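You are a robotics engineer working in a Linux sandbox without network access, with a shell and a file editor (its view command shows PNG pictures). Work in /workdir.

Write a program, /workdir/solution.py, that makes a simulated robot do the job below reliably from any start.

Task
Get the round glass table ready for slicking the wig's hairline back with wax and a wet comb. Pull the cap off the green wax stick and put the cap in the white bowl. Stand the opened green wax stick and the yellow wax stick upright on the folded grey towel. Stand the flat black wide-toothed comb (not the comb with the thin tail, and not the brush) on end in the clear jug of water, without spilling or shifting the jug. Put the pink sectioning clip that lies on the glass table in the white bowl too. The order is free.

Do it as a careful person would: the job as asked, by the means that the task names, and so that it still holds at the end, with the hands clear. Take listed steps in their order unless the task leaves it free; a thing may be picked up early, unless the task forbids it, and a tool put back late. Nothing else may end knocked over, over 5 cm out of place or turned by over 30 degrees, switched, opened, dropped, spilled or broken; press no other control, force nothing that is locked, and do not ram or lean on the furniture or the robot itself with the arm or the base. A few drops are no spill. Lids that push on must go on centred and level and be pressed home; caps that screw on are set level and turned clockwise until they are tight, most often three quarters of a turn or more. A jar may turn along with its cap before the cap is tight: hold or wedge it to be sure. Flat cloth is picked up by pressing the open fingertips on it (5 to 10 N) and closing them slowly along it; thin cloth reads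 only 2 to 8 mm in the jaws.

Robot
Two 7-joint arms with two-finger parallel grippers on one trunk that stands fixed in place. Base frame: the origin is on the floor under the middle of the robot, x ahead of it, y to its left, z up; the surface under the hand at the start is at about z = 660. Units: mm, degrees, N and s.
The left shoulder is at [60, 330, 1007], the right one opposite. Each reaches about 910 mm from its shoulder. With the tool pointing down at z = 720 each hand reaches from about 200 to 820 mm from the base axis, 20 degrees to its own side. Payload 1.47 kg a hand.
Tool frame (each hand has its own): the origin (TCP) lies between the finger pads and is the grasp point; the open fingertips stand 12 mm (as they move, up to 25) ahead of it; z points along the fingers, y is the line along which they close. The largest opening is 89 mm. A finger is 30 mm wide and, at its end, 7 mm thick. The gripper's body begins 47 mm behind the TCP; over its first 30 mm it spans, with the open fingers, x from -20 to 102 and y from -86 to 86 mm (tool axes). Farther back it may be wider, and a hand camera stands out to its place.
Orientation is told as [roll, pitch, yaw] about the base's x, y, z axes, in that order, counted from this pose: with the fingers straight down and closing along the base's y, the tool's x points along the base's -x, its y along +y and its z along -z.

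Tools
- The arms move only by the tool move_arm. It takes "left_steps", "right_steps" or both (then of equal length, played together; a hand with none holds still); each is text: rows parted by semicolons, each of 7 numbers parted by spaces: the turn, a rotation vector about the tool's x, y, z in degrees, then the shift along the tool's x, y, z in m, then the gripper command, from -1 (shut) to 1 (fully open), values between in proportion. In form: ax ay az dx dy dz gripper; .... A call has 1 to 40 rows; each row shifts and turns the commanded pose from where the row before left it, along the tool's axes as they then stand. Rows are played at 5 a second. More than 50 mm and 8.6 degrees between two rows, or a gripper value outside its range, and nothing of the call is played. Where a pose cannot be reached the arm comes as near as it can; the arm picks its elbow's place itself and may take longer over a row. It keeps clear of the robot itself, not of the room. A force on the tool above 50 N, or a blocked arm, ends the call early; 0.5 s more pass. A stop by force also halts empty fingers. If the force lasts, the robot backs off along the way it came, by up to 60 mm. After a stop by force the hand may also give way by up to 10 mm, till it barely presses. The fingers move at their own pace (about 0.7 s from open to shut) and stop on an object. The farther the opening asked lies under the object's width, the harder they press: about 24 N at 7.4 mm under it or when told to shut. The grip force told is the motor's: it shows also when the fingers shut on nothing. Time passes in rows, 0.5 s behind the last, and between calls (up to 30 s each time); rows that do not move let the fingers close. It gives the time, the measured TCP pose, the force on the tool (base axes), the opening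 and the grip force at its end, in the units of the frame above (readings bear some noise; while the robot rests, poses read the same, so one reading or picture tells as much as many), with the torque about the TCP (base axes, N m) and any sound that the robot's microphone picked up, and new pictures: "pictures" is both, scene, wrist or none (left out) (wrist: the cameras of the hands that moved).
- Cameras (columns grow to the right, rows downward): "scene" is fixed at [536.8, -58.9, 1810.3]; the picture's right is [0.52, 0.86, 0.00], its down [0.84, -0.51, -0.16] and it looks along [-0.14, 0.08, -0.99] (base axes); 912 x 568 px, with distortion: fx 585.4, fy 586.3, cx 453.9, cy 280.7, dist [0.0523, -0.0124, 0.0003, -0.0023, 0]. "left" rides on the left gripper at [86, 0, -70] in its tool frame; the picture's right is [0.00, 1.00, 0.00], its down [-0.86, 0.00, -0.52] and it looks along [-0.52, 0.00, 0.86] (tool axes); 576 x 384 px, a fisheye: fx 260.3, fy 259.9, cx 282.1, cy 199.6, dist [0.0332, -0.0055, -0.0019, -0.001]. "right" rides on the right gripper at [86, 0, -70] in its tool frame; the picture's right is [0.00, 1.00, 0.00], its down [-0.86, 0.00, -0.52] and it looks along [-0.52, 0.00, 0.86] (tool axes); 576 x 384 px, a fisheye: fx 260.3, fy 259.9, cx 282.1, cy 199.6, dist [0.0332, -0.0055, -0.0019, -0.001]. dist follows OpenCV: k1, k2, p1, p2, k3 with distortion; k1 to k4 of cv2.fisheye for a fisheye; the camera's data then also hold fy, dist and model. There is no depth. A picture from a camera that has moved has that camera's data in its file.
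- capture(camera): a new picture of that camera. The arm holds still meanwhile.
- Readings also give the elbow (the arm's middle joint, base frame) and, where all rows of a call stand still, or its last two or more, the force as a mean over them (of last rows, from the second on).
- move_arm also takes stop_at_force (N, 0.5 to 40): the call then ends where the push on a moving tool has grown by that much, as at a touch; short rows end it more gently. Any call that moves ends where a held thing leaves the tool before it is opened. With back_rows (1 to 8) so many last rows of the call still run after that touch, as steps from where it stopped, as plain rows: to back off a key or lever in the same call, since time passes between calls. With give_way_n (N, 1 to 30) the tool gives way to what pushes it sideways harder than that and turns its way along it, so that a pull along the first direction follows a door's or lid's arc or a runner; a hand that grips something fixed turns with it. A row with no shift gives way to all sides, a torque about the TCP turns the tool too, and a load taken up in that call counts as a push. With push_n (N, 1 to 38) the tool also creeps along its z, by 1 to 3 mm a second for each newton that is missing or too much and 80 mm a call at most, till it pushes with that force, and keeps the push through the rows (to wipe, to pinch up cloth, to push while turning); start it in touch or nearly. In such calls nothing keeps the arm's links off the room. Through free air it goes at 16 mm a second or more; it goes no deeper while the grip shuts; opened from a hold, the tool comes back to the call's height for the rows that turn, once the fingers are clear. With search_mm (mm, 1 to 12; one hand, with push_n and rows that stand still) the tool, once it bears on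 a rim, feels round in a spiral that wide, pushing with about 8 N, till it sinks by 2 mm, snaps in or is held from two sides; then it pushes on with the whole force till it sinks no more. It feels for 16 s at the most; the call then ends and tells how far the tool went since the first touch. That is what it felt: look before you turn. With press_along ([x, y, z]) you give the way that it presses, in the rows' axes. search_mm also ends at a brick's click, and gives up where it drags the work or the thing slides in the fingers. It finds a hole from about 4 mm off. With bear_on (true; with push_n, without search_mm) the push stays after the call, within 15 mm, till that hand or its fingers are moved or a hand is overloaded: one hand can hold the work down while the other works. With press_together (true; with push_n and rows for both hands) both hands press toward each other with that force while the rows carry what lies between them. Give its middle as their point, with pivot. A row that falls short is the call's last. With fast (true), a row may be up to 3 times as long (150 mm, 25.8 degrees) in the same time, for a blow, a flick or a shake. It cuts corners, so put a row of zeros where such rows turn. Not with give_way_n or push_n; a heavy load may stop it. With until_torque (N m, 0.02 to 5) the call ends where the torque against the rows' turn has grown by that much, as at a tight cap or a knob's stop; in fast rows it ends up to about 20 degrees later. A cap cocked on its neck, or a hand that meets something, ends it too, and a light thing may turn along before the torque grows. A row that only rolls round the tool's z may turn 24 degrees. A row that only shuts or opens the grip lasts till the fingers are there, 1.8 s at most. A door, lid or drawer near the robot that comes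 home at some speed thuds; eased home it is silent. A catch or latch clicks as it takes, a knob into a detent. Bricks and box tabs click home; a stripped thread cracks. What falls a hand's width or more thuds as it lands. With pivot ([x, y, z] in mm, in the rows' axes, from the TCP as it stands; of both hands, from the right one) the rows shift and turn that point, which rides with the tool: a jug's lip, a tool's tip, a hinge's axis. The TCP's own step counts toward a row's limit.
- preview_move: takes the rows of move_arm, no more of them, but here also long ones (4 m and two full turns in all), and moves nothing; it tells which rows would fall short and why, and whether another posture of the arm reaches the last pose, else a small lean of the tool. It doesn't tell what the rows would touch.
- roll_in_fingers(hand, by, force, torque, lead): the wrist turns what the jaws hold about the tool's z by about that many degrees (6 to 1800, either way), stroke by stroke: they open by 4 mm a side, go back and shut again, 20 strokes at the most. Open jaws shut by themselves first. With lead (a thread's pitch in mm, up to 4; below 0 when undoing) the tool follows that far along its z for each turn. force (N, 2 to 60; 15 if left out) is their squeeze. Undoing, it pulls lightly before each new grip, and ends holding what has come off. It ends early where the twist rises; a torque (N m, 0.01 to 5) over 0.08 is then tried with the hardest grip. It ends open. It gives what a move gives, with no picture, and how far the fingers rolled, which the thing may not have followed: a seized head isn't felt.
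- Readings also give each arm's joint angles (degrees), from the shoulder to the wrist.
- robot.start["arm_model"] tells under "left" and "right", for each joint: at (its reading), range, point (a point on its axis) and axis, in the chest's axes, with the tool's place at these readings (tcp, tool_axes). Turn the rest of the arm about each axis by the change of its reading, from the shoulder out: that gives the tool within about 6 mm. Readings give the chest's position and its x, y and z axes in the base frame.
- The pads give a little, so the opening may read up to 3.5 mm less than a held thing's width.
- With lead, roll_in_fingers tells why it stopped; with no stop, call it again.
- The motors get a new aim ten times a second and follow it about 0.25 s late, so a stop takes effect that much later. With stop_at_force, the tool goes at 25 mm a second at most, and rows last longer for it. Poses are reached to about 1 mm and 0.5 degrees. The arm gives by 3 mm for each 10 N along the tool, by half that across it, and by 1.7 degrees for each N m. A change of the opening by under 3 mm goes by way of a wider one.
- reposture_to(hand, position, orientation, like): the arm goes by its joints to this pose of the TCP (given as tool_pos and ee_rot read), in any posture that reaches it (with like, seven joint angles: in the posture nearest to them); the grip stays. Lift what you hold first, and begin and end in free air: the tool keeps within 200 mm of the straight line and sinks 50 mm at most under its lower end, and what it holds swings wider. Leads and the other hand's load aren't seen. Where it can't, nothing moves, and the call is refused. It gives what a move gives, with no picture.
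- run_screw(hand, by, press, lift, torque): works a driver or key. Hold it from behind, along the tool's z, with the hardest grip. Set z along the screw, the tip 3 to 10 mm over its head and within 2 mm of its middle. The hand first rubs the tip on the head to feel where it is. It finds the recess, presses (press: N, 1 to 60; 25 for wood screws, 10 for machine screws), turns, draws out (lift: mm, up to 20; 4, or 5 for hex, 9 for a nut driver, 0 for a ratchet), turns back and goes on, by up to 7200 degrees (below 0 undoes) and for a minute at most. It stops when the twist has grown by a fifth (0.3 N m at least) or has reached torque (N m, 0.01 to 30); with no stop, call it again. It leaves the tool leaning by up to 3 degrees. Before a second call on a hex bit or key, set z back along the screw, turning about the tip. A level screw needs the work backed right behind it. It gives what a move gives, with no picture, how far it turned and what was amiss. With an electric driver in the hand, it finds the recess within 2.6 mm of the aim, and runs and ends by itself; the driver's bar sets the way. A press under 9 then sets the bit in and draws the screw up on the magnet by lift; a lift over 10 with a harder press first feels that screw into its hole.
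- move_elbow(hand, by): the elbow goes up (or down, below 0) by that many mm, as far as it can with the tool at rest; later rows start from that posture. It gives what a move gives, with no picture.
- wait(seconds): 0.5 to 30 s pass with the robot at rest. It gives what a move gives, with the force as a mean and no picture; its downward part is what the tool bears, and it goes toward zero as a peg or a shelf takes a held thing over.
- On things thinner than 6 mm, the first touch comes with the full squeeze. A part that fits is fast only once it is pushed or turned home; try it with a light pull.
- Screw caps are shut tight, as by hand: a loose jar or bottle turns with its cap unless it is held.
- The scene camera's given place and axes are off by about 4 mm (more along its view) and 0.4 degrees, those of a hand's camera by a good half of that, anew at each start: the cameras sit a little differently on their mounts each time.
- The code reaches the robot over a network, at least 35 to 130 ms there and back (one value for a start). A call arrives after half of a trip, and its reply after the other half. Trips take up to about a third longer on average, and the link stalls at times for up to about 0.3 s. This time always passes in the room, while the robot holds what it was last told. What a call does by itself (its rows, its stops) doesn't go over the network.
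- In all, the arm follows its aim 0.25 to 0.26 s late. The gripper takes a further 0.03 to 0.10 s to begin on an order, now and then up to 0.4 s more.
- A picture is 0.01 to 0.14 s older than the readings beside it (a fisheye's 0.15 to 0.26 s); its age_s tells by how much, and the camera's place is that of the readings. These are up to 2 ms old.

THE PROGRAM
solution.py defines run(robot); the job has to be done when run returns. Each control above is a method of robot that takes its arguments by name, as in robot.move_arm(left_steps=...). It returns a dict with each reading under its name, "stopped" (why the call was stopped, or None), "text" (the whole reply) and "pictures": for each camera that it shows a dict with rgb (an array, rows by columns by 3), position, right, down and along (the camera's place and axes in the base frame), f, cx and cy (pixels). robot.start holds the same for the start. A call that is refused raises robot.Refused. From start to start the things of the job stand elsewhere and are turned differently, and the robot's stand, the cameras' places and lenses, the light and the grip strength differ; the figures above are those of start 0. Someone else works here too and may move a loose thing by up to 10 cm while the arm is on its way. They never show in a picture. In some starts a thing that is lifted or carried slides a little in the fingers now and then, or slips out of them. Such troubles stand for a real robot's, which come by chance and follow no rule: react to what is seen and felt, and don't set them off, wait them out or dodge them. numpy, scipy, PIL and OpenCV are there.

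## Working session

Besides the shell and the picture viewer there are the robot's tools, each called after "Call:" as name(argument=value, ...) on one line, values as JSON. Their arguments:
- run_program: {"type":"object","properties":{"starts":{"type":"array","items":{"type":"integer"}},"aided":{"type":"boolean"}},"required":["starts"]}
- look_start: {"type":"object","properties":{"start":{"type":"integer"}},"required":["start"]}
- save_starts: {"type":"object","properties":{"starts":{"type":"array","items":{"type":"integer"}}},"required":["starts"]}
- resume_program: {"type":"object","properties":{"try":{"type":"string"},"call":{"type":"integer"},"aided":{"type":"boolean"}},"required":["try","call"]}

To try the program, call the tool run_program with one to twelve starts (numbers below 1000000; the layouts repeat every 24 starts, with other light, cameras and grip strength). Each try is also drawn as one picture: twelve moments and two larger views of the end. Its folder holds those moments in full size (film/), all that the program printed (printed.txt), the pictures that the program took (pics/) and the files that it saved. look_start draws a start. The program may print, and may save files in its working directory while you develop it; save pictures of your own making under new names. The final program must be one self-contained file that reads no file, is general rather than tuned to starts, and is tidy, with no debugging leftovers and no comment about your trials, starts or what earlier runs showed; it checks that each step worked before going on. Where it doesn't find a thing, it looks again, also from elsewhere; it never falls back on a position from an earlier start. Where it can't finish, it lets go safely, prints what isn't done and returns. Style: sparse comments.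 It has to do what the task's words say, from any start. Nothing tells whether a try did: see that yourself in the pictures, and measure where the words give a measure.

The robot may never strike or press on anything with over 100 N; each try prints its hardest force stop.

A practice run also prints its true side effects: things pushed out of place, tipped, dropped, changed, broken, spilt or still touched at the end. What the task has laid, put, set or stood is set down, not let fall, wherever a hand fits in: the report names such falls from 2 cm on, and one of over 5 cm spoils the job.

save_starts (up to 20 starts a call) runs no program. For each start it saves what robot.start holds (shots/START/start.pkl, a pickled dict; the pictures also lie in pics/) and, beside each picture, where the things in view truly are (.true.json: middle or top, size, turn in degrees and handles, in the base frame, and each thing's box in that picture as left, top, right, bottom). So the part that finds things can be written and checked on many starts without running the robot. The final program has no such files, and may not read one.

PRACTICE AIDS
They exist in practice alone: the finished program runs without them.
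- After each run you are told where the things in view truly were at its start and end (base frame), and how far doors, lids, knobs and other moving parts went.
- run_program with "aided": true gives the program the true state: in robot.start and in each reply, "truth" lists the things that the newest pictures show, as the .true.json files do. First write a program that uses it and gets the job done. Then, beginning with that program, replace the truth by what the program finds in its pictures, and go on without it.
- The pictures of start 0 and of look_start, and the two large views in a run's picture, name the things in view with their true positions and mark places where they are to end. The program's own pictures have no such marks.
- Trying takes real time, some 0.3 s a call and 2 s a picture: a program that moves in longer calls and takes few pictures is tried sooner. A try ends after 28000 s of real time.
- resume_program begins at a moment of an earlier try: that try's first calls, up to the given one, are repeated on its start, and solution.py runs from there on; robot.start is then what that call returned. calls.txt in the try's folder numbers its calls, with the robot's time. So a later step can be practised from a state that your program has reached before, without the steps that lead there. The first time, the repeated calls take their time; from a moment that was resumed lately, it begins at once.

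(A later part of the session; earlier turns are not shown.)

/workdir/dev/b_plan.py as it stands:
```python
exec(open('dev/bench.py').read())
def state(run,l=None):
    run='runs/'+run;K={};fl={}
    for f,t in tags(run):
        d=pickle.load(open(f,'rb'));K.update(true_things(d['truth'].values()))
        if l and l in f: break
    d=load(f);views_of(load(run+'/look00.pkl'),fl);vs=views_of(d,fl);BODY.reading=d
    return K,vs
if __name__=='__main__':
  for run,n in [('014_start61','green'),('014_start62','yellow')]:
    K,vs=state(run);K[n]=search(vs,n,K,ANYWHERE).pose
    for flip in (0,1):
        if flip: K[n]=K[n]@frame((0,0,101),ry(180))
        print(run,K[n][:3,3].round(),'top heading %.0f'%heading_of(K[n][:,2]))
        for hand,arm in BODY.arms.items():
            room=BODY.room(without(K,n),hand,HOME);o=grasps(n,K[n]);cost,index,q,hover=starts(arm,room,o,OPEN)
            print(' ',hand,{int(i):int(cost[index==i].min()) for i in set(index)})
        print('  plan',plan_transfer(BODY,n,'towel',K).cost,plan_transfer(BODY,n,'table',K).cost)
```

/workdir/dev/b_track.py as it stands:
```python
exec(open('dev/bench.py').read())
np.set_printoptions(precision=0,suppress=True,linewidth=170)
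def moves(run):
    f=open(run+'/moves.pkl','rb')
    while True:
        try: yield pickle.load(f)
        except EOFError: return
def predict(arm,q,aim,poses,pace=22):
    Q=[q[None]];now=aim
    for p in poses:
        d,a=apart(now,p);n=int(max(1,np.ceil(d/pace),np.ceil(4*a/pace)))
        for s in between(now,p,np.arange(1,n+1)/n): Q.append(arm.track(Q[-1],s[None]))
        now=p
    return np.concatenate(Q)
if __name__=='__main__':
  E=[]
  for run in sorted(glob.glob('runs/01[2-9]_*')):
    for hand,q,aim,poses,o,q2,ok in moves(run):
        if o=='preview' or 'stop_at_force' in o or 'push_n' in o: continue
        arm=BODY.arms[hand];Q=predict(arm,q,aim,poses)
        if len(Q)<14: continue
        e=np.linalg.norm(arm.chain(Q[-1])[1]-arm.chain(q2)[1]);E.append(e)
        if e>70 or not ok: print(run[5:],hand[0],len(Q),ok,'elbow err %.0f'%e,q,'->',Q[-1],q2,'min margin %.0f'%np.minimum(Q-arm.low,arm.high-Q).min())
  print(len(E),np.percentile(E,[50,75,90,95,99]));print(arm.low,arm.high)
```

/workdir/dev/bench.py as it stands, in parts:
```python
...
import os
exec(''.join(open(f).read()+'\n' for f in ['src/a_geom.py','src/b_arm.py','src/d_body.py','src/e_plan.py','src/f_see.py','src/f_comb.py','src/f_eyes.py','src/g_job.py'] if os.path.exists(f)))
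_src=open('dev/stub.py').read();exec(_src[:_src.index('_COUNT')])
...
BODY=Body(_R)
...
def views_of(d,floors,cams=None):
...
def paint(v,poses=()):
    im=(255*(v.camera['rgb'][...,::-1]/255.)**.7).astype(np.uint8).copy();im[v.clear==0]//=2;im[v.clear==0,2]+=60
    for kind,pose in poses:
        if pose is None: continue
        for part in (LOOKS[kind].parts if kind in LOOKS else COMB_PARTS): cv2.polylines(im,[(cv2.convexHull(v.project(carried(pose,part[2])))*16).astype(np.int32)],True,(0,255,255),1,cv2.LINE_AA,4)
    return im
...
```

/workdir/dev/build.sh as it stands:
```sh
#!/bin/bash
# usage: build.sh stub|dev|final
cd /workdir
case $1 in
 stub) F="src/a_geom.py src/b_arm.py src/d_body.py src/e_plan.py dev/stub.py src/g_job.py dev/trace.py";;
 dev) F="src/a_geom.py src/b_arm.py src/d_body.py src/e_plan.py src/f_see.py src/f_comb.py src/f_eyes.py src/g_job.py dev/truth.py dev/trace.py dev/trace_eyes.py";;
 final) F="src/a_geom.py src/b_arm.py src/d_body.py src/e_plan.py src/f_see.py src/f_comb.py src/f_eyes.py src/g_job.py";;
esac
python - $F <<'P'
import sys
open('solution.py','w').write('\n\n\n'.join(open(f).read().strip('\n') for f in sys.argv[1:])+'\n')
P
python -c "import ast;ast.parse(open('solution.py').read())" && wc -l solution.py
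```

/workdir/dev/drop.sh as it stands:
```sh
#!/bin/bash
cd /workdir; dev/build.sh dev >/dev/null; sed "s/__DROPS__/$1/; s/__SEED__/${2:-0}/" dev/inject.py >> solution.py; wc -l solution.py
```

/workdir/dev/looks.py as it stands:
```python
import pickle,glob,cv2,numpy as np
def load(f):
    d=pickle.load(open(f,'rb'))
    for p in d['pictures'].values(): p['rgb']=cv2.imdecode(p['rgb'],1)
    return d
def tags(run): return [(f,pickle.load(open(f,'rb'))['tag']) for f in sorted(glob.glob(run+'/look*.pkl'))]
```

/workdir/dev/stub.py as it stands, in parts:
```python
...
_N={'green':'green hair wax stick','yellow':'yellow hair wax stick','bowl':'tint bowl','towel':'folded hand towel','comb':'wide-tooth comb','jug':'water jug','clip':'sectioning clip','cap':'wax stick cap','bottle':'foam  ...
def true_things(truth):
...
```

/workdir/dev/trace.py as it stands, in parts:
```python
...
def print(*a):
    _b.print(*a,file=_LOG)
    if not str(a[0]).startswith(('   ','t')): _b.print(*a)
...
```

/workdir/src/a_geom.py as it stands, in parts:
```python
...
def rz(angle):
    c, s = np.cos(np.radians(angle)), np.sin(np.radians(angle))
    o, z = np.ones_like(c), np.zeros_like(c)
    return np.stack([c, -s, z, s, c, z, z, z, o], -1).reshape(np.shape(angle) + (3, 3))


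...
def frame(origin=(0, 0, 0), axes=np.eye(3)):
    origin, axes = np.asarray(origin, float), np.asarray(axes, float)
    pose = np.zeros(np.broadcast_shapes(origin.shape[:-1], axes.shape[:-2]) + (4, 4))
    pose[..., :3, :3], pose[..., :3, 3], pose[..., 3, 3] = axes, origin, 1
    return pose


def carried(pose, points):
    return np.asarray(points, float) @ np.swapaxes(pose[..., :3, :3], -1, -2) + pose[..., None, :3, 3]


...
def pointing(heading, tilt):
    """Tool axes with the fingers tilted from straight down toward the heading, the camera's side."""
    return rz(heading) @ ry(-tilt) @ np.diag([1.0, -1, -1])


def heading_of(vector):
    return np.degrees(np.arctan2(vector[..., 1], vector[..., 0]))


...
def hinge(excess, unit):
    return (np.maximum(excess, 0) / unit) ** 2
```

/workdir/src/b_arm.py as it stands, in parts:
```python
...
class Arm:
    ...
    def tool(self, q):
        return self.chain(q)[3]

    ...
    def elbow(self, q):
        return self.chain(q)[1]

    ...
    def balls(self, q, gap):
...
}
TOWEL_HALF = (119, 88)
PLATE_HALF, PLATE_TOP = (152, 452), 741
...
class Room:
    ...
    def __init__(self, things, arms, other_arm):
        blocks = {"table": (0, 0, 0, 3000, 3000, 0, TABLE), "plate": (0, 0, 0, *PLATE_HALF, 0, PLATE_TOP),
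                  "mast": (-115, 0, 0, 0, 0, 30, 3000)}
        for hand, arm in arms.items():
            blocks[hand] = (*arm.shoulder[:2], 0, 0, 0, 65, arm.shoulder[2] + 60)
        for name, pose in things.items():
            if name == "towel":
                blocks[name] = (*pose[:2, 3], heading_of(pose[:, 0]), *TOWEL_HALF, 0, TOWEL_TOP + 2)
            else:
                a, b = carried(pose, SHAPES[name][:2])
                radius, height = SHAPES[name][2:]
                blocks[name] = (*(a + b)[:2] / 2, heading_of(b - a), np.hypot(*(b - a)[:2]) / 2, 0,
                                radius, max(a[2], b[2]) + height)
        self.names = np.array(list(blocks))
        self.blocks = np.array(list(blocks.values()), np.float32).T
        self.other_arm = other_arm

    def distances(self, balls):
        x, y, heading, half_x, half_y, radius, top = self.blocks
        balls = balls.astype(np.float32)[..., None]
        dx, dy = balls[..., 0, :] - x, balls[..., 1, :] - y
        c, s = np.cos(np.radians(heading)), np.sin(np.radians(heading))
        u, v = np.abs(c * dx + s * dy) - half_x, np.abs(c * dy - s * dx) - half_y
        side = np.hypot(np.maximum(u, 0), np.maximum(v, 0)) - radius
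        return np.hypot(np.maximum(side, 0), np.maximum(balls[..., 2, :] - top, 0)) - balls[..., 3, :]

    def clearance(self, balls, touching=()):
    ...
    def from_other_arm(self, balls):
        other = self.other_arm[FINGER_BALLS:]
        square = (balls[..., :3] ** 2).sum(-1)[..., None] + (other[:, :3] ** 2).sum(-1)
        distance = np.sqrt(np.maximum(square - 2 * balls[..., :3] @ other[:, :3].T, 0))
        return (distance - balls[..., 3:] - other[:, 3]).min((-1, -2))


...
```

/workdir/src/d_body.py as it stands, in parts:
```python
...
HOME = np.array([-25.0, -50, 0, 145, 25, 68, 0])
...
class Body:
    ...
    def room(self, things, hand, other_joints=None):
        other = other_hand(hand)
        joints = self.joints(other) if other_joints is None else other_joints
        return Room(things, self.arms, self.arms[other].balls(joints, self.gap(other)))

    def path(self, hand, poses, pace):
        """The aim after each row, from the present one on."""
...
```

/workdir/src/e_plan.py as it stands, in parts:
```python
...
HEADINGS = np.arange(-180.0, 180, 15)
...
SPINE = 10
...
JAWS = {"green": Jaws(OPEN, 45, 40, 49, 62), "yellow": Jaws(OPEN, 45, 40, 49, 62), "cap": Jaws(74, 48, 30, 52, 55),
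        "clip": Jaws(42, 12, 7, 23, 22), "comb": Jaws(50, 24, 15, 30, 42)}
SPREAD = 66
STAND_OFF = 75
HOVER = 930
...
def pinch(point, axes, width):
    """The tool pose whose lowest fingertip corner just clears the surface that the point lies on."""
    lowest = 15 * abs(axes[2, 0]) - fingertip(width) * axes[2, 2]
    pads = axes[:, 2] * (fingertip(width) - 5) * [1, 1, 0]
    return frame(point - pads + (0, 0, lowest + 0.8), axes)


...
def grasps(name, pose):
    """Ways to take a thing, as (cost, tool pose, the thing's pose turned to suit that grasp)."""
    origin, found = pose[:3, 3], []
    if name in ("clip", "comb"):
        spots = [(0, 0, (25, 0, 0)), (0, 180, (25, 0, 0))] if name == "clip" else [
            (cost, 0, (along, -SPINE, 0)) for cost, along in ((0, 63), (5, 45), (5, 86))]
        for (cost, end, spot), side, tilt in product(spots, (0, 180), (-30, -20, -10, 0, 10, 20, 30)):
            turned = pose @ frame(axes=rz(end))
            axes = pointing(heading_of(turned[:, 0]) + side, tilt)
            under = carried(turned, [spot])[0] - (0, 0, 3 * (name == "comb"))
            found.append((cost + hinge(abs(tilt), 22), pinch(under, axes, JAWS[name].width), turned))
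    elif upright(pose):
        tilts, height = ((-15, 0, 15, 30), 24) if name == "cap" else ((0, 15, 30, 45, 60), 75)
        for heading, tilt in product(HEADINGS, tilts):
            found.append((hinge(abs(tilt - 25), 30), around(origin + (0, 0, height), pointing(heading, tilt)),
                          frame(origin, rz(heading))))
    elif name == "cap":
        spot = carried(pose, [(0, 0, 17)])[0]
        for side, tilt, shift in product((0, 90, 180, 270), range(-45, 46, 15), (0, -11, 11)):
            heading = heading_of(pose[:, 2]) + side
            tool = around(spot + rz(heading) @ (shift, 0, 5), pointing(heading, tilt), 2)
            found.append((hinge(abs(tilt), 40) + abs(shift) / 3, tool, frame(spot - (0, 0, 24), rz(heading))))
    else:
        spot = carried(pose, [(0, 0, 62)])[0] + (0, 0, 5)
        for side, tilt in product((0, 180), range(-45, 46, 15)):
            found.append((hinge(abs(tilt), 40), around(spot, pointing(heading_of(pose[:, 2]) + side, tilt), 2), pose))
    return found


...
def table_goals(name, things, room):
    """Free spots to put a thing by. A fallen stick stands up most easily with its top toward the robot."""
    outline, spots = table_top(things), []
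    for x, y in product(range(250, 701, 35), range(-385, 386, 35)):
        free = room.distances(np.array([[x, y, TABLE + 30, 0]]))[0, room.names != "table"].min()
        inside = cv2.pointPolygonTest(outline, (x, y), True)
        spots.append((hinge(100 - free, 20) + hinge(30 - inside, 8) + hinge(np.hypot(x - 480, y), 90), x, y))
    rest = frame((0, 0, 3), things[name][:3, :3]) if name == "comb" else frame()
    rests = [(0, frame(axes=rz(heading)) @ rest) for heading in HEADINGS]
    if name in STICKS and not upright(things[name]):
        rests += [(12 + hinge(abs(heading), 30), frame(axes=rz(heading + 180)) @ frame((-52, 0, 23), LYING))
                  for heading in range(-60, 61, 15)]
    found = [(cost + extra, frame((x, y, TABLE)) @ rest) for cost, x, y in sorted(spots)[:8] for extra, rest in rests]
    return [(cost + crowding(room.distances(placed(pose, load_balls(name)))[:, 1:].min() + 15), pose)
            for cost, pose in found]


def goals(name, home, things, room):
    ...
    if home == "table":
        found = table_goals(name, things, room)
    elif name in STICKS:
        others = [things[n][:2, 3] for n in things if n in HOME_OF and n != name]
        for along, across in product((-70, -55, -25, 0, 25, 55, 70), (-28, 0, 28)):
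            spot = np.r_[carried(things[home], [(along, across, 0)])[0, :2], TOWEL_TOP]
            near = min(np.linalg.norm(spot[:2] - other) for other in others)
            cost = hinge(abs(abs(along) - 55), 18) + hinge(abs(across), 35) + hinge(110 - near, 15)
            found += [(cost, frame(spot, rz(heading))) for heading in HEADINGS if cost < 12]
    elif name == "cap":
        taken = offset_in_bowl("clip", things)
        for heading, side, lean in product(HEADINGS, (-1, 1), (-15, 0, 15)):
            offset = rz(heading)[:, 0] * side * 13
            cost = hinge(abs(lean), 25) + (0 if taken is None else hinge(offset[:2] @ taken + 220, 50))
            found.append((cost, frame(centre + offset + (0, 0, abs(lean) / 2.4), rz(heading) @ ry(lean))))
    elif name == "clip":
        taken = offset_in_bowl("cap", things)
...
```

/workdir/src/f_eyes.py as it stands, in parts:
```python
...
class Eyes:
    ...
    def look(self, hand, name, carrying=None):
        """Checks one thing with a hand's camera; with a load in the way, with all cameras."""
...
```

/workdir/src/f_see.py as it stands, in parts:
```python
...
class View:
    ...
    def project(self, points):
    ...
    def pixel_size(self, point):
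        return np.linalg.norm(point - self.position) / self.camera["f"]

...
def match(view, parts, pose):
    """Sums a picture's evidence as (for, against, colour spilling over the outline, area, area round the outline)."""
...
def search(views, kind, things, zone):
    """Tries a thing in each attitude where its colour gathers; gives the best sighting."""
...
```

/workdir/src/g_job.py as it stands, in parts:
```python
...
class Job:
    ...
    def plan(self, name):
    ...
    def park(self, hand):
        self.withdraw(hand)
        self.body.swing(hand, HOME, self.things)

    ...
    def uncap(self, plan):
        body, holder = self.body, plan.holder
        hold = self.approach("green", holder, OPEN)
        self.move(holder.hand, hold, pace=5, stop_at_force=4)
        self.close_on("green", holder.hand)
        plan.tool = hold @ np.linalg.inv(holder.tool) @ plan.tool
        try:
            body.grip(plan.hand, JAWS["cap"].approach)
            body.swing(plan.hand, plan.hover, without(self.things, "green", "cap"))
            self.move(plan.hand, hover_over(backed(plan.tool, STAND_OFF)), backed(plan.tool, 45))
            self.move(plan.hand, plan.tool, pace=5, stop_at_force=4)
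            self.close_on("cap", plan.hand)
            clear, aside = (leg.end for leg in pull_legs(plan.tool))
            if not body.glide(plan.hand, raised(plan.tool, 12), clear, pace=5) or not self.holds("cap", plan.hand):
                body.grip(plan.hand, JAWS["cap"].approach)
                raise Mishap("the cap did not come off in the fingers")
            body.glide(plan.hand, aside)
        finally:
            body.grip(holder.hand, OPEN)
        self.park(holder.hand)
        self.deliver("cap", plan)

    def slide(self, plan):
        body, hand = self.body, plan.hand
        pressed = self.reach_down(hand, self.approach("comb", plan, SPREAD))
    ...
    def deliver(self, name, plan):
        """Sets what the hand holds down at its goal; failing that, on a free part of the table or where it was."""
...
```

```bash
cd /workdir && cat > dev/b_plate.py <<'E'
exec(open('dev/b_track.py').read().split("if __name__")[0])
out=[]
for run in sorted(glob.glob('runs/01[2-9]_*')+glob.glob('runs/02*_*')):
    if not os.path.exists(run+'/moves.pkl'): continue
    for hand,q,aim,poses,o,q2,ok in moves(run):
        arm=BODY.arms[hand];Q=predict(arm,q,aim,poses);room=BODY.room({},hand,HOME)
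        if o!='preview' and q2 is not None: Q=q2[None]
        B=arm.balls(Q,55);D=room.distances(B);D[:,-2:,3:]=999;D=D[...,1:]
        i,b,k=np.unravel_index(D.argmin(),D.shape);oa=room.from_other_arm(B[:,12:]).min()
        if D.min()<45 or o=='preview': out.append((D.min(),room.names[k+1],b,run[5:],hand[0],'preview' if o=='preview' else '',ok,'other %.0f'%oa,arm.tool(Q[i])[:3,3],'margin %.0f'%np.minimum(Q-arm.low,arm.high-Q).min()))
out.sort(key=lambda r:r[0]);seen=set()
for r in out:
    key=(r[3],r[4],r[5],round(r[0]/3))
    if key not in seen and (r[0]<32 or r[5]): print('%.0f'%r[0],*r[1:])
    seen.add(key)
E
python dev/b_plate.py; grep -h "would meet" runs/01[2-9]_*/log.txt | sed 's/.*\(t[0-9]* [lr] \[[^]]*\]\).*\(would meet[^;]*\).*/\1 \2/' | head -20
cat > dev/b_80.py <<'E'
exec(open('dev/b_track.py').read().split("if __name__")[0])
M=list(moves('runs/019_start80'))
for i,(hand,q,aim,poses,o,q2,ok) in enumerate(M):
    if abs(aim[0,3]-248)<4 and abs(aim[1,3]+109)<4 and aim[2,3]<690 and len(poses)>3:
        for hand,q,aim,poses,o,q2,ok in M[i:i+9]:
            arm=BODY.arms[hand];Q=predict(arm,q,aim,poses,30);print(len(poses),poses[-1][:3,3],ok,q,q2,'elbow err %.0f'%np.linalg.norm(arm.elbow(Q[-1])-arm.elbow(q2)))
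E
python dev/b_80.py
```

```text
5 plate 6 013_start56 r  False other 256 [ 199. -306.  735.] margin 12
5 plate 11 014_start62 l preview False other 284 [222.  47. 688.] margin 18
7 plate 10 019_start85 r preview False other 228 [229.  85. 689.] margin 32
7 plate 11 016_start69 l preview False other 294 [225.  58. 688.] margin 17
7 plate 11 019_start85 l preview False other 266 [230.  85. 689.] margin 36
8 plate 18 016_start71 r  False other 214 [208. 202. 688.] margin 68
9 plate 11 016_start69 r preview False other 217 [231.  71. 686.] margin 18
10 plate 10 019_start85 r  True other 284 [232.  60. 699.] margin 38
10 plate 11 019_start85 l preview False other 249 [233.  62. 689.] margin 39
11 plate 10 014_start62 l  False other 357 [231.  64. 694.] margin 24
11 plate 11 014_start62 l preview False other 287 [232.  70. 686.] margin 20
12 plate 10 019_start86 r  True other 274 [233.  70. 684.] margin 47
14 plate 18 016_start78 l  False other 453 [284. 407. 685.] margin 11
14 plate 11 014_start62 l  False other 345 [232.  70. 685.] margin 24
15 plate 18 016_start71 r  True other 209 [207. 202. 695.] margin 69
16 plate 18 014_start59 r  False other 177 [237. 252. 685.] margin 41
18 plate 18 014_start59 r  True other 174 [237. 251. 688.] margin 40
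19 plate 11 014_start61 l  True other 295 [244.   2. 686.] margin 35
19 plate 4 016_start73 r  False other 456 [ 208. -252.  742.] margin 13
20 plate 4 019_start80 r  False other 464 [ 202. -315.  740.] margin 14
20 plate 11 014_start61 l  True other 295 [245.   2. 689.] margin 35
21 plate 16 012_start50 r  False other 257 [234.  68. 688.] margin 46
21 plate 11 019_start85 l  True other 299 [245.  -5. 688.] margin 45
21 plate 10 019_start85 r  True other 283 [232.  50. 721.] margin 34
21 plate 18 014_start59 r  True other 171 [238. 252. 691.] margin 41
21 plate 10 015_start67 l  True other 386 [241.  94. 690.] margin 21
21 plate 11 016_start74 r  True other 204 [247. 133. 692.] margin 31
22 plate 18 016_start71 r  True other 253 [235. 126. 701.] margin 64
23 plate 10 016_start78 r  False other 284 [240. 176. 735.] margin 42
23 plate 10 015_start67 l  True other 386 [242.  92. 686.] margin 22
23 plate 18 016_start68 r  False other 225 [200. 204. 689.] margin 64
23 plate 10 016_start74 r  True other 228 [249. 130. 688.] margin 71
23 plate 10 014_start62 l  True other 348 [232.  64. 721.] margin 22
24 plate 18 019_start85 r  True other 261 [215. 122. 689.] margin 48
24 plate 10 012_start54 r  False other 287 [242. 175. 735.] margin 42
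24 plate 11 016_start71 l  True other 368 [247. 119. 687.] margin 23
24 plate 4 019_start121 r  False other 502 [ 212. -247.  739.] margin 13
24 plate 16 012_start50 r  True other 255 [233.  67. 693.] margin 46
24 plate 10 019_start86 r  True other 258 [232.  68. 721.] margin 45
25 plate 16 016_start79 r  True other 199 [239. 160. 688.] margin 46
25 plate 11 013_start56 l  True other 286 [236. -45. 688.] margin 41
25 plate 18 016_start78 l  True other 427 [279. 406. 723.] margin 10
26 plate 11 013_start56 l  False other 287 [236. -45. 688.] margin 41
26 plate 16 016_start79 r  False other 201 [240. 160. 688.] margin 46
26 plate 10 012_start50 r  True other 232 [252. 125. 688.] margin 70
26 plate 16 016_start74 l  True other 319 [242.  43. 687.] margin 32
27 plate 18 016_start78 l  True other 427 [280. 406. 724.] margin 10
27 plate 10 016_start74 r  False other 234 [252. 130. 685.] margin 71
28 plate 10 019_start83 r  True other 173 [232. 262. 686.] margin 66
28 plate 16 013_start55 r  True other 203 [243. 157. 688.] margin 46
28 plate 18 014_start59 r  True other 168 [252. 315. 688.] margin 54
29 plate 10 019_start83 r  False other 175 [233. 263. 683.] margin 66
29 plate 16 016_start74 l  False other 319 [244.  42. 688.] margin 32
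29 plate 4 018_start97 r  False other 469 [ 217. -248.  739.] margin 15
29 plate 18 016_start68 r  True other 228 [228. 217. 689.] margin 64
29 plate 11 014_start62 l  True other 350 [235.  76. 723.] margin 20
29 plate 11 014_start61 l  True other 304 [245.   4. 721.] margin 33
30 right 18 013_start56 r  True other 277 [ 198. -305.  816.] margin 12
30 plate 11 013_start56 l  True other 273 [231. -41. 721.] margin 37
31 plate 16 016_start79 r  True other 197 [240. 159. 695.] margin 47
31 plate 11 012_start49 l  True other 303 [242. -23. 687.] margin 47
31 plate 10 012_start50 r  True other 206 [246. 133. 723.] margin 70
31 plate 18 019_start85 r  True other 257 [215. 123. 697.] margin 47
32 plate 11 016_start69 l  False other 335 [258.  52. 685.] margin 36
32 plate 11 016_start74 r  True other 195 [247. 140. 722.] margin 31
32 plate 11 018_start97 l  True other 300 [241. -23. 694.] margin 48
32 plate 10 015_start67 l  True other 374 [241.  92. 722.] margin 19
32 plate 16 013_start55 r  True other 199 [243. 158. 695.] margin 47
86 mast 28 016_start77 l preview False other 223 [432.  40. 807.] margin -125
88 mast 28 012_start53 l preview False other 223 [433.  36. 811.] margin -126
t266 l [232.  64. 695.] would meet the robot's body
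t267 l [232.  64. 694.] would meet the robot's body
t246 r [220. 208. 772.] would meet the other arm
t248 r [210. 214. 836.] would meet the other arm
t338 r [232.  60. 699.] would meet the robot's body
t338 r [232.  60. 699.] would meet the robot's body
7 [258. -98. 809.] True [ -19.   36.   57.  150.  -63.   37. -137.] [ -53.   32.  100.  150.  -38.   54. -148.] elbow err 12
7 [342. -21. 809.] True [ -53.   32.  100.  150.  -38.   54. -148.] [ -23.   29.   70.  130.  -28.   51. -124.] elbow err 0
6 [414.  45. 809.] True [ -23.   29.   70.  130.  -28.   51. -124.] [ -5.  37.  54. 112. -26.  51. -98.] elbow err 0
6 [486. 111. 809.] True [ -5.  37.  54. 112. -26.  51. -98.] [ 10.  46.  42.  92. -24.  52. -70.] elbow err 1
5 [486. 111. 734.] True [ 10.  46.  42.  92. -24.  52. -70.] [ 12.  53.  38.  92. -28.  45. -70.] elbow err 1
1 [486. 111. 663.] False [ 12.  53.  38.  92. -28.  45. -70.] [ 14.  58.  35.  90. -30.  41. -69.] elbow err 19
1 [493.  99. 762.] True [ 14.  58.  35.  90. -30.  41. -69.] [ 10.  50.  39.  92. -26.  48. -71.] elbow err 2
1 [493.  99. 930.] True [ 10.  50.  39.  92. -26.  48. -71.] [  8.  37.  46.  84. -17.  67. -74.] elbow err 3
1 [473. 130. 930.] True [ 33.  36.  27.  77. -26.  76. -64.] [ 33.  36.  28.  76. -26.  76. -65.] elbow err 1
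```

```bash
cd /workdir && python - <<'E'
def sub(f,a,b):
    s=open(f).read();assert s.count(a)==1,(f,a);open(f,'w').write(s.replace(a,b))
sub('src/b_arm.py','"plate": (0, 0, 0, *PLATE_HALF, 0, PLATE_TOP),','"plate": (0, 0, 0, *PLATE_HALF, 6, PLATE_TOP),')
sub('src/e_plan.py',' for heading in HEADINGS if cost < 12]',' for heading in HEADINGS]')
sub('src/g_job.py','''        self.park(holder.hand)
        self.deliver("cap", plan)
''','''        try:
            self.park(holder.hand)
        finally:
            self.deliver("cap", plan)
''')
E
dev/drop.sh "('cap',)" 2
```

```text
1725 solution.py
```

Call:
run_program(starts=[88,89,90], aided=true)

```text
start 88: the program ran to its end; ended at 287 s after 188 calls; force stops 0; side effects: none; picture: runs/020_start88/film.png
truly, at the start (base frame, mm): green hair wax stick middle [467.0, -113.0, 718.0], turned 45.0 degrees; tint bowl middle [333.0, -8.0, 689.0], turned -18.0 degrees; folded hand towel middle [703.0, 126.0, 687.0], turned 45.0 degrees; yellow hair wax stick middle [565.0, -322.0, 718.0], turned 23.0 degrees; wide-tooth comb middle [410.0, 311.0, 663.0], turned 131.0 degrees; water jug middle [872.0, -42.0, 717.0], turned 89.0 degrees; sectioning clip middle [399.0, -226.0, 665.0], turned -151.0 degrees; wax stick cap middle [467.0, -113.0, 766.0], turned 45.0 degrees; yellow stick wax middle [565.0, -322.0, 760.0], slid to 8.0 (shut 0.0, open 8.0); pink clip jaw middle [399.0, -226.0, 672.0], turned to -0.0 degrees (shut 0.0, open 28.0); green wax stick twist base middle [467.0, -113.0, 666.0], turned to -0.0 degrees (shut 0.0, open 540.0); yellow wax stick twist base middle [565.0, -322.0, 666.0], turned to 540.0 degrees (shut 0.0, open 540.0)
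truly, at the end (base frame, mm): green hair wax stick middle [744.0, 171.0, 774.0], turned 45.0 degrees; tint bowl middle [336.0, -6.0, 689.0], turned -18.0 degrees; folded hand towel middle [703.0, 126.0, 687.0], turned 45.0 degrees; yellow hair wax stick middle [657.0, 86.0, 774.0], turned -54.0 degrees; wide-tooth comb middle [845.0, -56.0, 756.0], turned 8.0 degrees; water jug middle [872.0, -42.0, 717.0], turned 89.0 degrees; sectioning clip middle [345.0, -29.0, 697.0], turned -121.0 degrees
truly, parts that move: yellow stick wax slides from 0 (shut) to 8 (open) mm: 8 at the start, 8 to 8 on the way, 8 at the end; pink clip jaw turns from 0 (shut) to 28 (open) degrees: -0 at the start, -0 to 0.6 on the way, -0 at the end; green wax stick twist base turns from 0 (shut) to 540 (open) degrees: -0 at the start, -0 to 0.4 on the way, 0.1 at the end; yellow wax stick twist base turns from 0 (shut) to 540 (open) degrees: 540 at the start, 540 to 540 on the way, 540 at the end; foam mousse pump slides from 0 (shut) to 13 (open) mm: -0 at the start, -0 to -0 on the way, -0 at the end
Looking again: the left arm did not get to its posture.
DROP cap 5 8 [338.   5. 803.]
Looking again: the cap slipped out of the fingers.
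Done.

start 89: the program ran to its end; ended at 482 s after 299 calls; force stops 0; side effects: none; picture: runs/020_start89/film.png
truly, at the start (base frame, mm): green hair wax stick middle [537.0, -113.0, 718.0], turned 45.0 degrees; tint bowl middle [427.0, -55.0, 689.0], turned -152.0 degrees; folded hand towel middle [745.0, 175.0, 687.0], turned 48.0 degrees; yellow hair wax stick middle [636.0, -322.0, 718.0], turned 23.0 degrees; wide-tooth comb middle [488.0, 251.0, 663.0], turned 136.0 degrees; water jug middle [860.0, 16.0, 717.0], turned -78.0 degrees; sectioning clip middle [551.0, 12.0, 665.0], turned 132.0 degrees; wax stick cap middle [537.0, -113.0, 766.0], turned 45.0 degrees; yellow stick wax middle [636.0, -322.0, 760.0], slid to 8.0 (shut 0.0, open 8.0); green wax stick twist base middle [537.0, -113.0, 666.0], turned to -0.0 degrees (shut 0.0, open 540.0)
truly, at the end (base frame, mm): green hair wax stick middle [784.0, 226.0, 774.0], turned 41.0 degrees; tint bowl middle [427.0, -55.0, 689.0], turned -151.0 degrees; folded hand towel middle [745.0, 175.0, 687.0], turned 48.0 degrees; yellow hair wax stick middle [714.0, 141.0, 774.0], turned -4.0 degrees; wide-tooth comb middle [883.0, 35.0, 756.0], turned -156.0 degrees; water jug middle [860.0, 16.0, 717.0], turned -78.0 degrees; sectioning clip middle [476.0, -24.0, 669.0], turned 116.0 degrees
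truly, parts that move: yellow stick wax slides from 0 (shut) to 8 (open) mm: 8 at the start, 8 to 8 on the way, 8 at the end; green wax stick twist base turns from 0 (shut) to 540 (open) degrees: -0 at the start, -0 to 0.2 on the way, 0 at the end; yellow wax stick twist base turns from 0 (shut) to 540 (open) degrees: 540 at the start, 538.8 to 540 on the way, 538.8 at the end; pink clip jaw turns from 0 (shut) to 28 (open) degrees: -0 at the start, -0 to -0 on the way, -0 at the end; foam mousse pump slides from 0 (shut) to 13 (open) mm: -0 at the start, -0 to -0 on the way, -0 at the end
DROP cap 3 7 [447. -41. 809.]
Looking again: the cap slipped out of the fingers.
Looking again: the clip slipped out of the fingers.
Looking again: the comb slipped out of the fingers.
Looking again: the cap has moved.
Looking again: the cap has moved.
Looking again: something is in the way to the cap.
Looking again: the cap has moved.
Looking again: the cap has moved.
Not done: the clip is not in the bowl.

start 90: the program ran to its end; ended at 277 s after 183 calls; force stops 0; side effects: sectioning clip was let fall 3 cm into its place; picture: runs/020_start90/film.png
truly, at the start (base frame, mm): green hair wax stick middle [560.0, -100.0, 718.0], turned 90.0 degrees; tint bowl middle [429.0, -129.0, 689.0], turned -89.0 degrees; folded hand towel middle [482.0, 217.0, 687.0], turned 13.0 degrees; yellow hair wax stick middle [777.0, -177.0, 718.0], turned 68.0 degrees; wide-tooth comb middle [244.0, 181.0, 663.0], turned 110.0 degrees; water jug middle [749.0, -8.0, 717.0], turned 106.0 degrees; sectioning clip middle [635.0, -166.0, 665.0], turned -16.0 degrees; wax stick cap middle [560.0, -100.0, 766.0], turned 90.0 degrees; foam mousse pump middle [401.0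, 450.0, 821.0], slid to -0.0 (shut 0.0, open 13.0); foam mousse bottle middle [400.0, 450.0, 733.0], turned 90.0 degrees; green wax stick twist base middle [560.0, -100.0, 666.0], turned to -0.0 degrees (shut 0.0, open 540.0); pink clip jaw middle [635.0, -166.0, 672.0], turned to -0.0 degrees (shut 0.0, open 28.0)
truly, at the end (base frame, mm): green hair wax stick middle [526.0, 230.0, 774.0], turned 180.0 degrees; tint bowl middle [429.0, -129.0, 689.0], turned -89.0 degrees; folded hand towel middle [482.0, 217.0, 687.0], turned 13.0 degrees; yellow hair wax stick middle [420.0, 210.0, 774.0], turned 83.0 degrees; wide-tooth comb middle [777.0, -6.0, 756.0], turned -153.0 degrees; water jug middle [749.0, -8.0, 717.0], turned 106.0 degrees; sectioning clip middle [421.0, -108.0, 696.0], turned 165.0 degrees; foam mousse pump middle [401.0, 450.0, 821.0], slid to -0.0 (shut 0.0, open 13.0); yellow stick wax middle [420.0, 210.0, 815.0], slid to 8.0 (shut 0.0, open 8.0); foam mousse bottle middle [400.0, 450.0, 733.0], turned 90.0 degrees; green wax stick twist base middle [526.0, 230.0, 721.0], turned to 0.1 degrees (shut 0.0, open 540.0)
truly, parts that move: foam mousse pump slides from 0 (shut) to 13 (open) mm: -0 at the start, -0 to -0 on the way, -0 at the end; green wax stick twist base turns from 0 (shut) to 540 (open) degrees: -0 at the start, -0 to 0.2 on the way, 0.1 at the end; pink clip jaw turns from 0 (shut) to 28 (open) degrees: -0 at the start, -0 to 0.2 on the way, -0 at the end; yellow stick wax slides from 0 (shut) to 8 (open) mm: 8 at the start, 8 to 8 on the way, 8 at the end; yellow wax stick twist base turns from 0 (shut) to 540 (open) degrees: 540 at the start, 540 to 540 on the way, 540 at the end
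DROP cap 7 8 [ 421. -137.  804.]
Looking again: the cap slipped out of the fingers.
Done.
```

```bash
cd /workdir && head -30 runs/020_start88/log.txt | grep -v "^      " | cut -c1-260; awk '/STEP (clip|comb)/{f=1} f' runs/020_start89/log.txt | cut -c1-190 | grep -v "towel:\|bowl:\|bottle:\|yellow:\|green:\|jug:\|comb:" | head -50; python - <<'E'
exec(open('dev/bench.py').read())
run='runs/020_start89';T=[f for f,t in tags(run) if t=='survey'];fl={};views_of(load(T[0]),fl);d=load(T[-1]);vs=views_of(d,fl);ims=[]
K=true_things(d['truth'].values());print({n:K[n][:3,3].round() for n in K})
for v in vs:
    c=v.project(np.array([[440,-45,690.]]))[0];h=int(130/v.pixel_size(np.array([440,-45,690.])))
    ims.append(cv2.resize(cv2.getRectSubPix(paint(v),(2*h,2*h),tuple(map(float,c))),(400,400),interpolation=cv2.INTER_CUBIC))
cv2.imwrite('out/m.png',np.hstack(ims))
E
```

```text
   look00 survey t9 cpu1 shift [0. 0. 0.]
t9 STEP cap right cost 3.3 bowl
   refused left [ 401. -150.  930.] [ 75.  41.   3.  85. -67.  93. 130.] it found no way there; nothing moved
Looking again: the left arm did not get to its posture.
   look01 survey t27 cpu14 shift [6. 2. 0.]
t27 STEP cap left cost 3.6 bowl
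   look02 right green - t40 cpu16 shift [6. 2. 0.]
   look03 right green - t42 cpu16 shift [6. 2. 0.]
t182 STEP clip right cost 0.7 bowl
   look15 right clip - t197 cpu45 shift [11.  0.  0.]
      clip: clip q0.86 s0.96 v0.8 e3.8 -> at [555.  12. 660.] ERR 4
   look16 right clip - t199 cpu45 shift [11.  0.  0.]
      clip: clip q0.84 s0.97 v0.8 e3.3 -> at [553.  12. 660.] ERR 2
   look17 right clip - t201 cpu45 shift [11.  0.  0.]
      clip: clip q0.85 s0.98 v0.8 e3.2 -> at [553.  12. 660.] ERR 2
   t206 r [572.  -8. 686.] gap 41.8 touch 
   t213 r [554. -12. 795.] gap 0.1 stopped in row 11 (right hand): the held thing left the tool; the commanded pose is now the measured one ['heard: thud']
Looking again: the clip slipped out of the fingers.
   look18 survey t220 cpu46 shift [11.  0.  0.]
      cap: cap q0.74 s0.94 v1.4 e7.1 -> kept
      clip: ANY clip q0.62 s0.86 v0.5 e6.9 -> at [477. -26. 660.] ERR 2
t220 STEP comb left cost 6.7 jug
   look19 left comb - t234 cpu54 shift [11.  0.  0.]
   look20 left comb - t236 cpu55 shift [11.  0.  0.]
   look21 left comb - t238 cpu55 shift [11.  0.  0.]
   t243 l [540. 214. 683.] gap 49.7 touch 
   t249 l [539. 214. 856.] gap 0.2 stopped in row 10 (left hand): the held thing left the tool; the commanded pose is now the measured one 
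Looking again: the comb slipped out of the fingers.
   look22 survey t255 cpu56 shift [11.  0.  0.]
      cap: cap q0.73 s0.94 v1.4 e7.1 -> kept
      clip: clip q0.66 s0.86 v0.6 e6.9 -> at [477. -26. 660.] ERR 2
t255 STEP comb left cost 6.9 jug
   look23 left comb - t272 cpu67 shift [11.  0.  0.]
   look24 left comb - t275 cpu67 shift [11.  0.  0.]
   look25 left comb - t277 cpu67 shift [11.  0.  0.]
   t282 l [573. 180. 683.] gap 50.0 touch 
   look26 left jug comb t296 cpu68 shift [11.  0.  0.]
   t307 l [875.  40. 836.] gap 25.3 touch 
   look27 survey t319 cpu69 shift [11.  0.  0.]
      cap: cap q0.74 s0.94 v1.4 e7.1 -> kept
      clip: clip q0.60 s0.86 v0.5 e6.9 -> kept ERR 2
      new in jug 0.88
t319 STEP cap left cost 9.7 bowl
   look28 left cap - t334 cpu75 shift [11.  0.  0.]
      cap: cap q0.72 s0.98 v0.5 e4.6 -> at [655.  81. 684.] ERR 20
Looking again: the cap has moved.
   look29 survey t339 cpu75 shift [11.  0.  0.]
      cap: cap q0.73 s0.94 v1.4 e6.8 -> at [636.  88. 684.]
      clip: clip q0.67 s0.85 v0.7 e6.8 -> at [478. -26. 660.] ERR 3
      new in jug 0.82
t339 STEP cap right cost 22.6 bowl
   look30 right cap - t351 cpu81 shift [11.  0.  0.]
      cap: cap q0.48 s0.98 v0.0 e6.4 -> at [632.  86. 684.] ERR 17
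   look31 right cap - t353 cpu81 shift [11.  0.  0.]
      cap: cap q0.62 s0.99 v0.3 e4.5 -> at [641.  83. 684.] ERR 12
Looking again: the cap has moved.
   look32 survey t360 cpu81 shift [11.  0.  0.]
      cap: cap q0.73 s0.94 v1.4 e6.5 -> kept
{'green': array([784., 226., 716.]), 'yellow': array([714., 141., 716.]), 'bowl': array([427., -55., 660.]), 'towel': array([745., 175., 660.]), 'comb': array([883.,  35., 756.]), 'jug': array([858.,  26., 660.]), 'clip': array([476., -24., 656.])}
```

View /workdir/out/m.png

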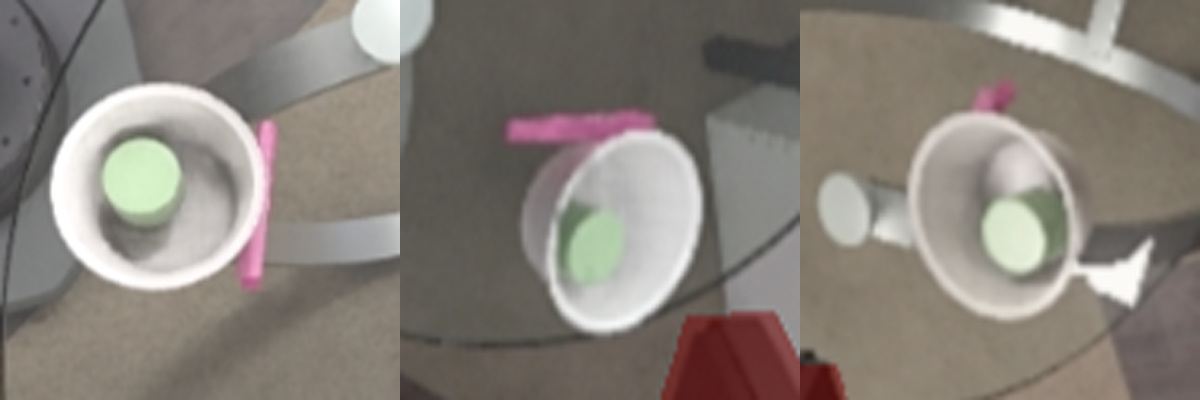

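```bash
cd /workdir && cat > dev/b_slips.py <<'E'
exec(open('dev/bench.py').read())
import re
n_runs=0
for run in sorted(glob.glob('runs/009_*')+glob.glob('runs/01*_*')+glob.glob('runs/02*_*')):
    if not os.path.exists(run+'/log.txt'): continue
    L=open(run+'/log.txt').read().split('\n');n_runs+=1
    for i,l in enumerate(L):
        if 'left the tool' in l and 'slipped' in L[i+1]:
            n=L[i+1].split()[3];at=np.array(re.findall(r'-?\d+\.',l[l.index('['):])[:3],float)
            k=next((m.group(1) for x in L[i:] if (m:=re.match(r'   look(\d+)',x))),None);t0=[x for x in L[:i] if 'touch' in x][-1]
            p0=np.array(re.findall(r'-?\d+\.',t0[t0.index('['):])[:3],float)
            if k is None: print(run,n,at);continue
            T={t['name']:t for t in pickle.load(open(run+'/look%s.pkl'%k,'rb'))['truth'].values()};t=T.get(_N[n])
            dt=int(re.search(r't(\d+)',l).group(1))-int(re.search(r't(\d+)',t0).group(1))
            print(run[5:],n,'dt',dt,'moved',(at-p0).round(),'lands',None if t is None else ((np.array(t['centre'])-at)[:2].round(),t['centre'][2],t.get('tilt')),re.search(r'row \d+',l).group(0),[x for x in L if 'one' in x[:9]])
print(n_runs)
E
python dev/b_slips.py
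```

```text
012_start51 comb dt 5 moved [ -1.   4. 141.] lands (array([  7., -67.]), 663.0, 0) row 8 ['Done.']
012_start52 clip dt 8 moved [-136.  155.  131.] lands (array([ 49., -55.]), 667.0, 97) row 25 ['Done.']
014_start59 comb dt 5 moved [  0.  -2. 144.] lands (array([24., 32.]), 663.0, 0) row 8 ['Not done: the yellow stick does not stand on the towel.']
016_start72 clip dt 5 moved [-11.  18. 108.] lands (array([3., 0.]), 665.0, 0) row 8 ['Done.']
016_start72 comb dt 8 moved [  55. -182.  224.] lands (array([-17.,  26.]), 663.0, 0) row 19 ['Done.']
016_start74 comb dt 5 moved [ -3.   2. 117.] lands (array([ 27., -62.]), 663.0, 0) row 8 ['Done.']
016_start77 clip dt 6 moved [-93.   3. 117.] lands (array([113.,  15.]), 665.0, 0) row 11 ['Done.']
016_start77 comb dt 5 moved [  1.   2. 127.] lands (array([-36.,  58.]), 663.0, 0) row 8 ['Done.']
019_start80 clip dt 8 moved [-143.   55.  121.] lands (array([ -28., -107.]), 669.0, 172) row 10 ['Done.']
019_start80 comb dt 5 moved [  0.  -2. 169.] lands (array([ 44., -42.]), 663.0, 0) row 10 ['Done.']
019_start80 comb dt 8 moved [ 32. -89. 253.] lands (array([ 3., 52.]), 663.0, 0) row 9 ['Done.']
020_start89 clip dt 7 moved [-18.  -4. 109.] lands (array([-78., -12.]), 669.0, 172) row 11 ['Not done: the clip is not in the bowl.']
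020_start89 comb dt 6 moved [ -1.   0. 173.] lands (array([-19.,   4.]), 663.0, 0) row 10 ['Not done: the clip is not in the bowl.']
58
```

```bash
cd /workdir && python - <<'E'
def sub(f,a,b):
    s=open(f).read();assert s.count(a)==1,(f,a);open(f,'w').write(s.replace(a,b))
sub('src/b_arm.py','''TOWEL_HALF = ''','''FLARE = {"bowl": 0.42, "jug": 0.2}
TOWEL_HALF = ''')
sub('src/b_arm.py','''        self.other_arm = other_arm

''','''        self.flare = np.array([FLARE.get(name, 0) for name in blocks], np.float32)
        self.other_arm = other_arm

''')
sub('src/b_arm.py','''        side = np.hypot(np.maximum(u, 0), np.maximum(v, 0)) - radius
        return np.hypot(np.maximum(side, 0), np.maximum(balls[..., 2, :] - top, 0)) - balls[..., 3, :]
''','''        above, size = balls[..., 2, :] - top, balls[..., 3, :]
        side = np.hypot(np.maximum(u, 0), np.maximum(v, 0)) - radius - self.flare * np.minimum(above + size / 2, 0)
        return np.hypot(np.maximum(side, 0), np.maximum(above, 0)) - size
''')
sub('src/e_plan.py','''        spots = [(0, 0, (25, 0, 0)), (0, 180, (25, 0, 0))] if name == "clip" else [
            (cost, 0, (along, -SPINE, 0)) for cost, along in ((0, 63), (5, 45), (5, 86))]
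        for (cost, end, spot), side, tilt in product(spots, (0, 180), (-30, -20, -10, 0, 10, 20, 30)):
            turned = pose @ frame(axes=rz(end))
            axes = pointing(heading_of(turned[:, 0]) + side, tilt)
            under = carried(turned, [spot])[0] - (0, 0, 3 * (name == "comb"))
            found.append((cost + hinge(abs(tilt), 22), pinch(under, axes, JAWS[name].width), turned))
''','''        ends, spots, tilts = PINCHES[name]
        for end, (cost, spot, aside), side, tilt in product(ends, spots, (0, 180), tilts):
            turned = pose @ frame(axes=rz(end)) @ frame((0, aside, 0))
            axes = pointing(heading_of(turned[:, 0]) + side, tilt)
            under = carried(turned, [(*spot, 0)])[0] - (0, 0, 3 * (name == "comb"))
            found.append((cost + hinge(abs(tilt), 22), pinch(under, axes, JAWS[name].width), turned))
''')
sub('src/e_plan.py','''SPREAD = 66
''','''# For flat things: the ends to take them by, (cost, spot, how far the closing fingers pull them aside), and tilts.
PINCHES = {"clip": ((0, 180), ((0, (25, 0), 0), (5, (38, 0), 8), (5, (38, 0), -8)), (-45, -30, -20, -10, 0, 10, 20, 30, 45)),
           "comb": ((0,), ((0, (63, -SPINE), 0), (5, (45, -SPINE), 0), (5, (86, -SPINE), 0)), range(-30, 31, 10))}
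SPREAD = 66
''')
E
cat > dev/b_beside.py <<'E'
exec(open('dev/b_plan.py').read().split("if __name__")[0])
K,vs=state('020_start89','look18');K['clip'][2,3]=660;K.pop('cap',None);K['cap']=frame(K['bowl'][:3,3]+(-8,-8,4))
class J(Job):
    def __init__(s,K): s.body=BODY;s.things=K;s.failures=[]
def show(tag):
    t0=time.time();p=J(K).plan('clip');print(tag,'%.1f'%p.cost,p.hand,p.home,None if p.hand is None else (p.held[:3,3].round(),np.degrees(np.arccos(-p.tool[2,2])).round()),'%.1fs'%(time.time()-t0))
show('real')
for a,r,h in product(range(0,360,60),(53,70),(90,)):
    K['clip']=frame(K['bowl'][:3,3]+rz(a)[:,0]*r,rz(a+h));show((a,r,h))
E
python dev/b_beside.py
```

```text
real inf None None None 2.5s
(0, 53, 90) inf None None None 2.5s
(0, 70, 90) 52.7 left bowl (array([16.,  0., 57.]), np.float64(45.0)) 8.1s
(60, 53, 90) inf None None None 2.2s
(60, 70, 90) 52.7 right bowl (array([16., -0., 57.]), np.float64(45.0)) 5.8s
(120, 53, 90) inf None None None 2.7s
(120, 70, 90) 52.6 left bowl (array([16.,  0., 57.]), np.float64(45.0)) 8.6s
(180, 53, 90) inf None None None 3.1s
(180, 70, 90) 53.0 right bowl (array([16.,  0., 57.]), np.float64(45.0)) 7.5s
(240, 53, 90) inf None None None 2.3s
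(240, 70, 90) 52.6 right bowl (array([16.,  0., 57.]), np.float64(45.0)) 8.4s
(300, 53, 90) inf None None None 2.5s
(300, 70, 90) 52.7 left bowl (array([16., -0., 57.]), np.float64(45.0)) 7.2s
```

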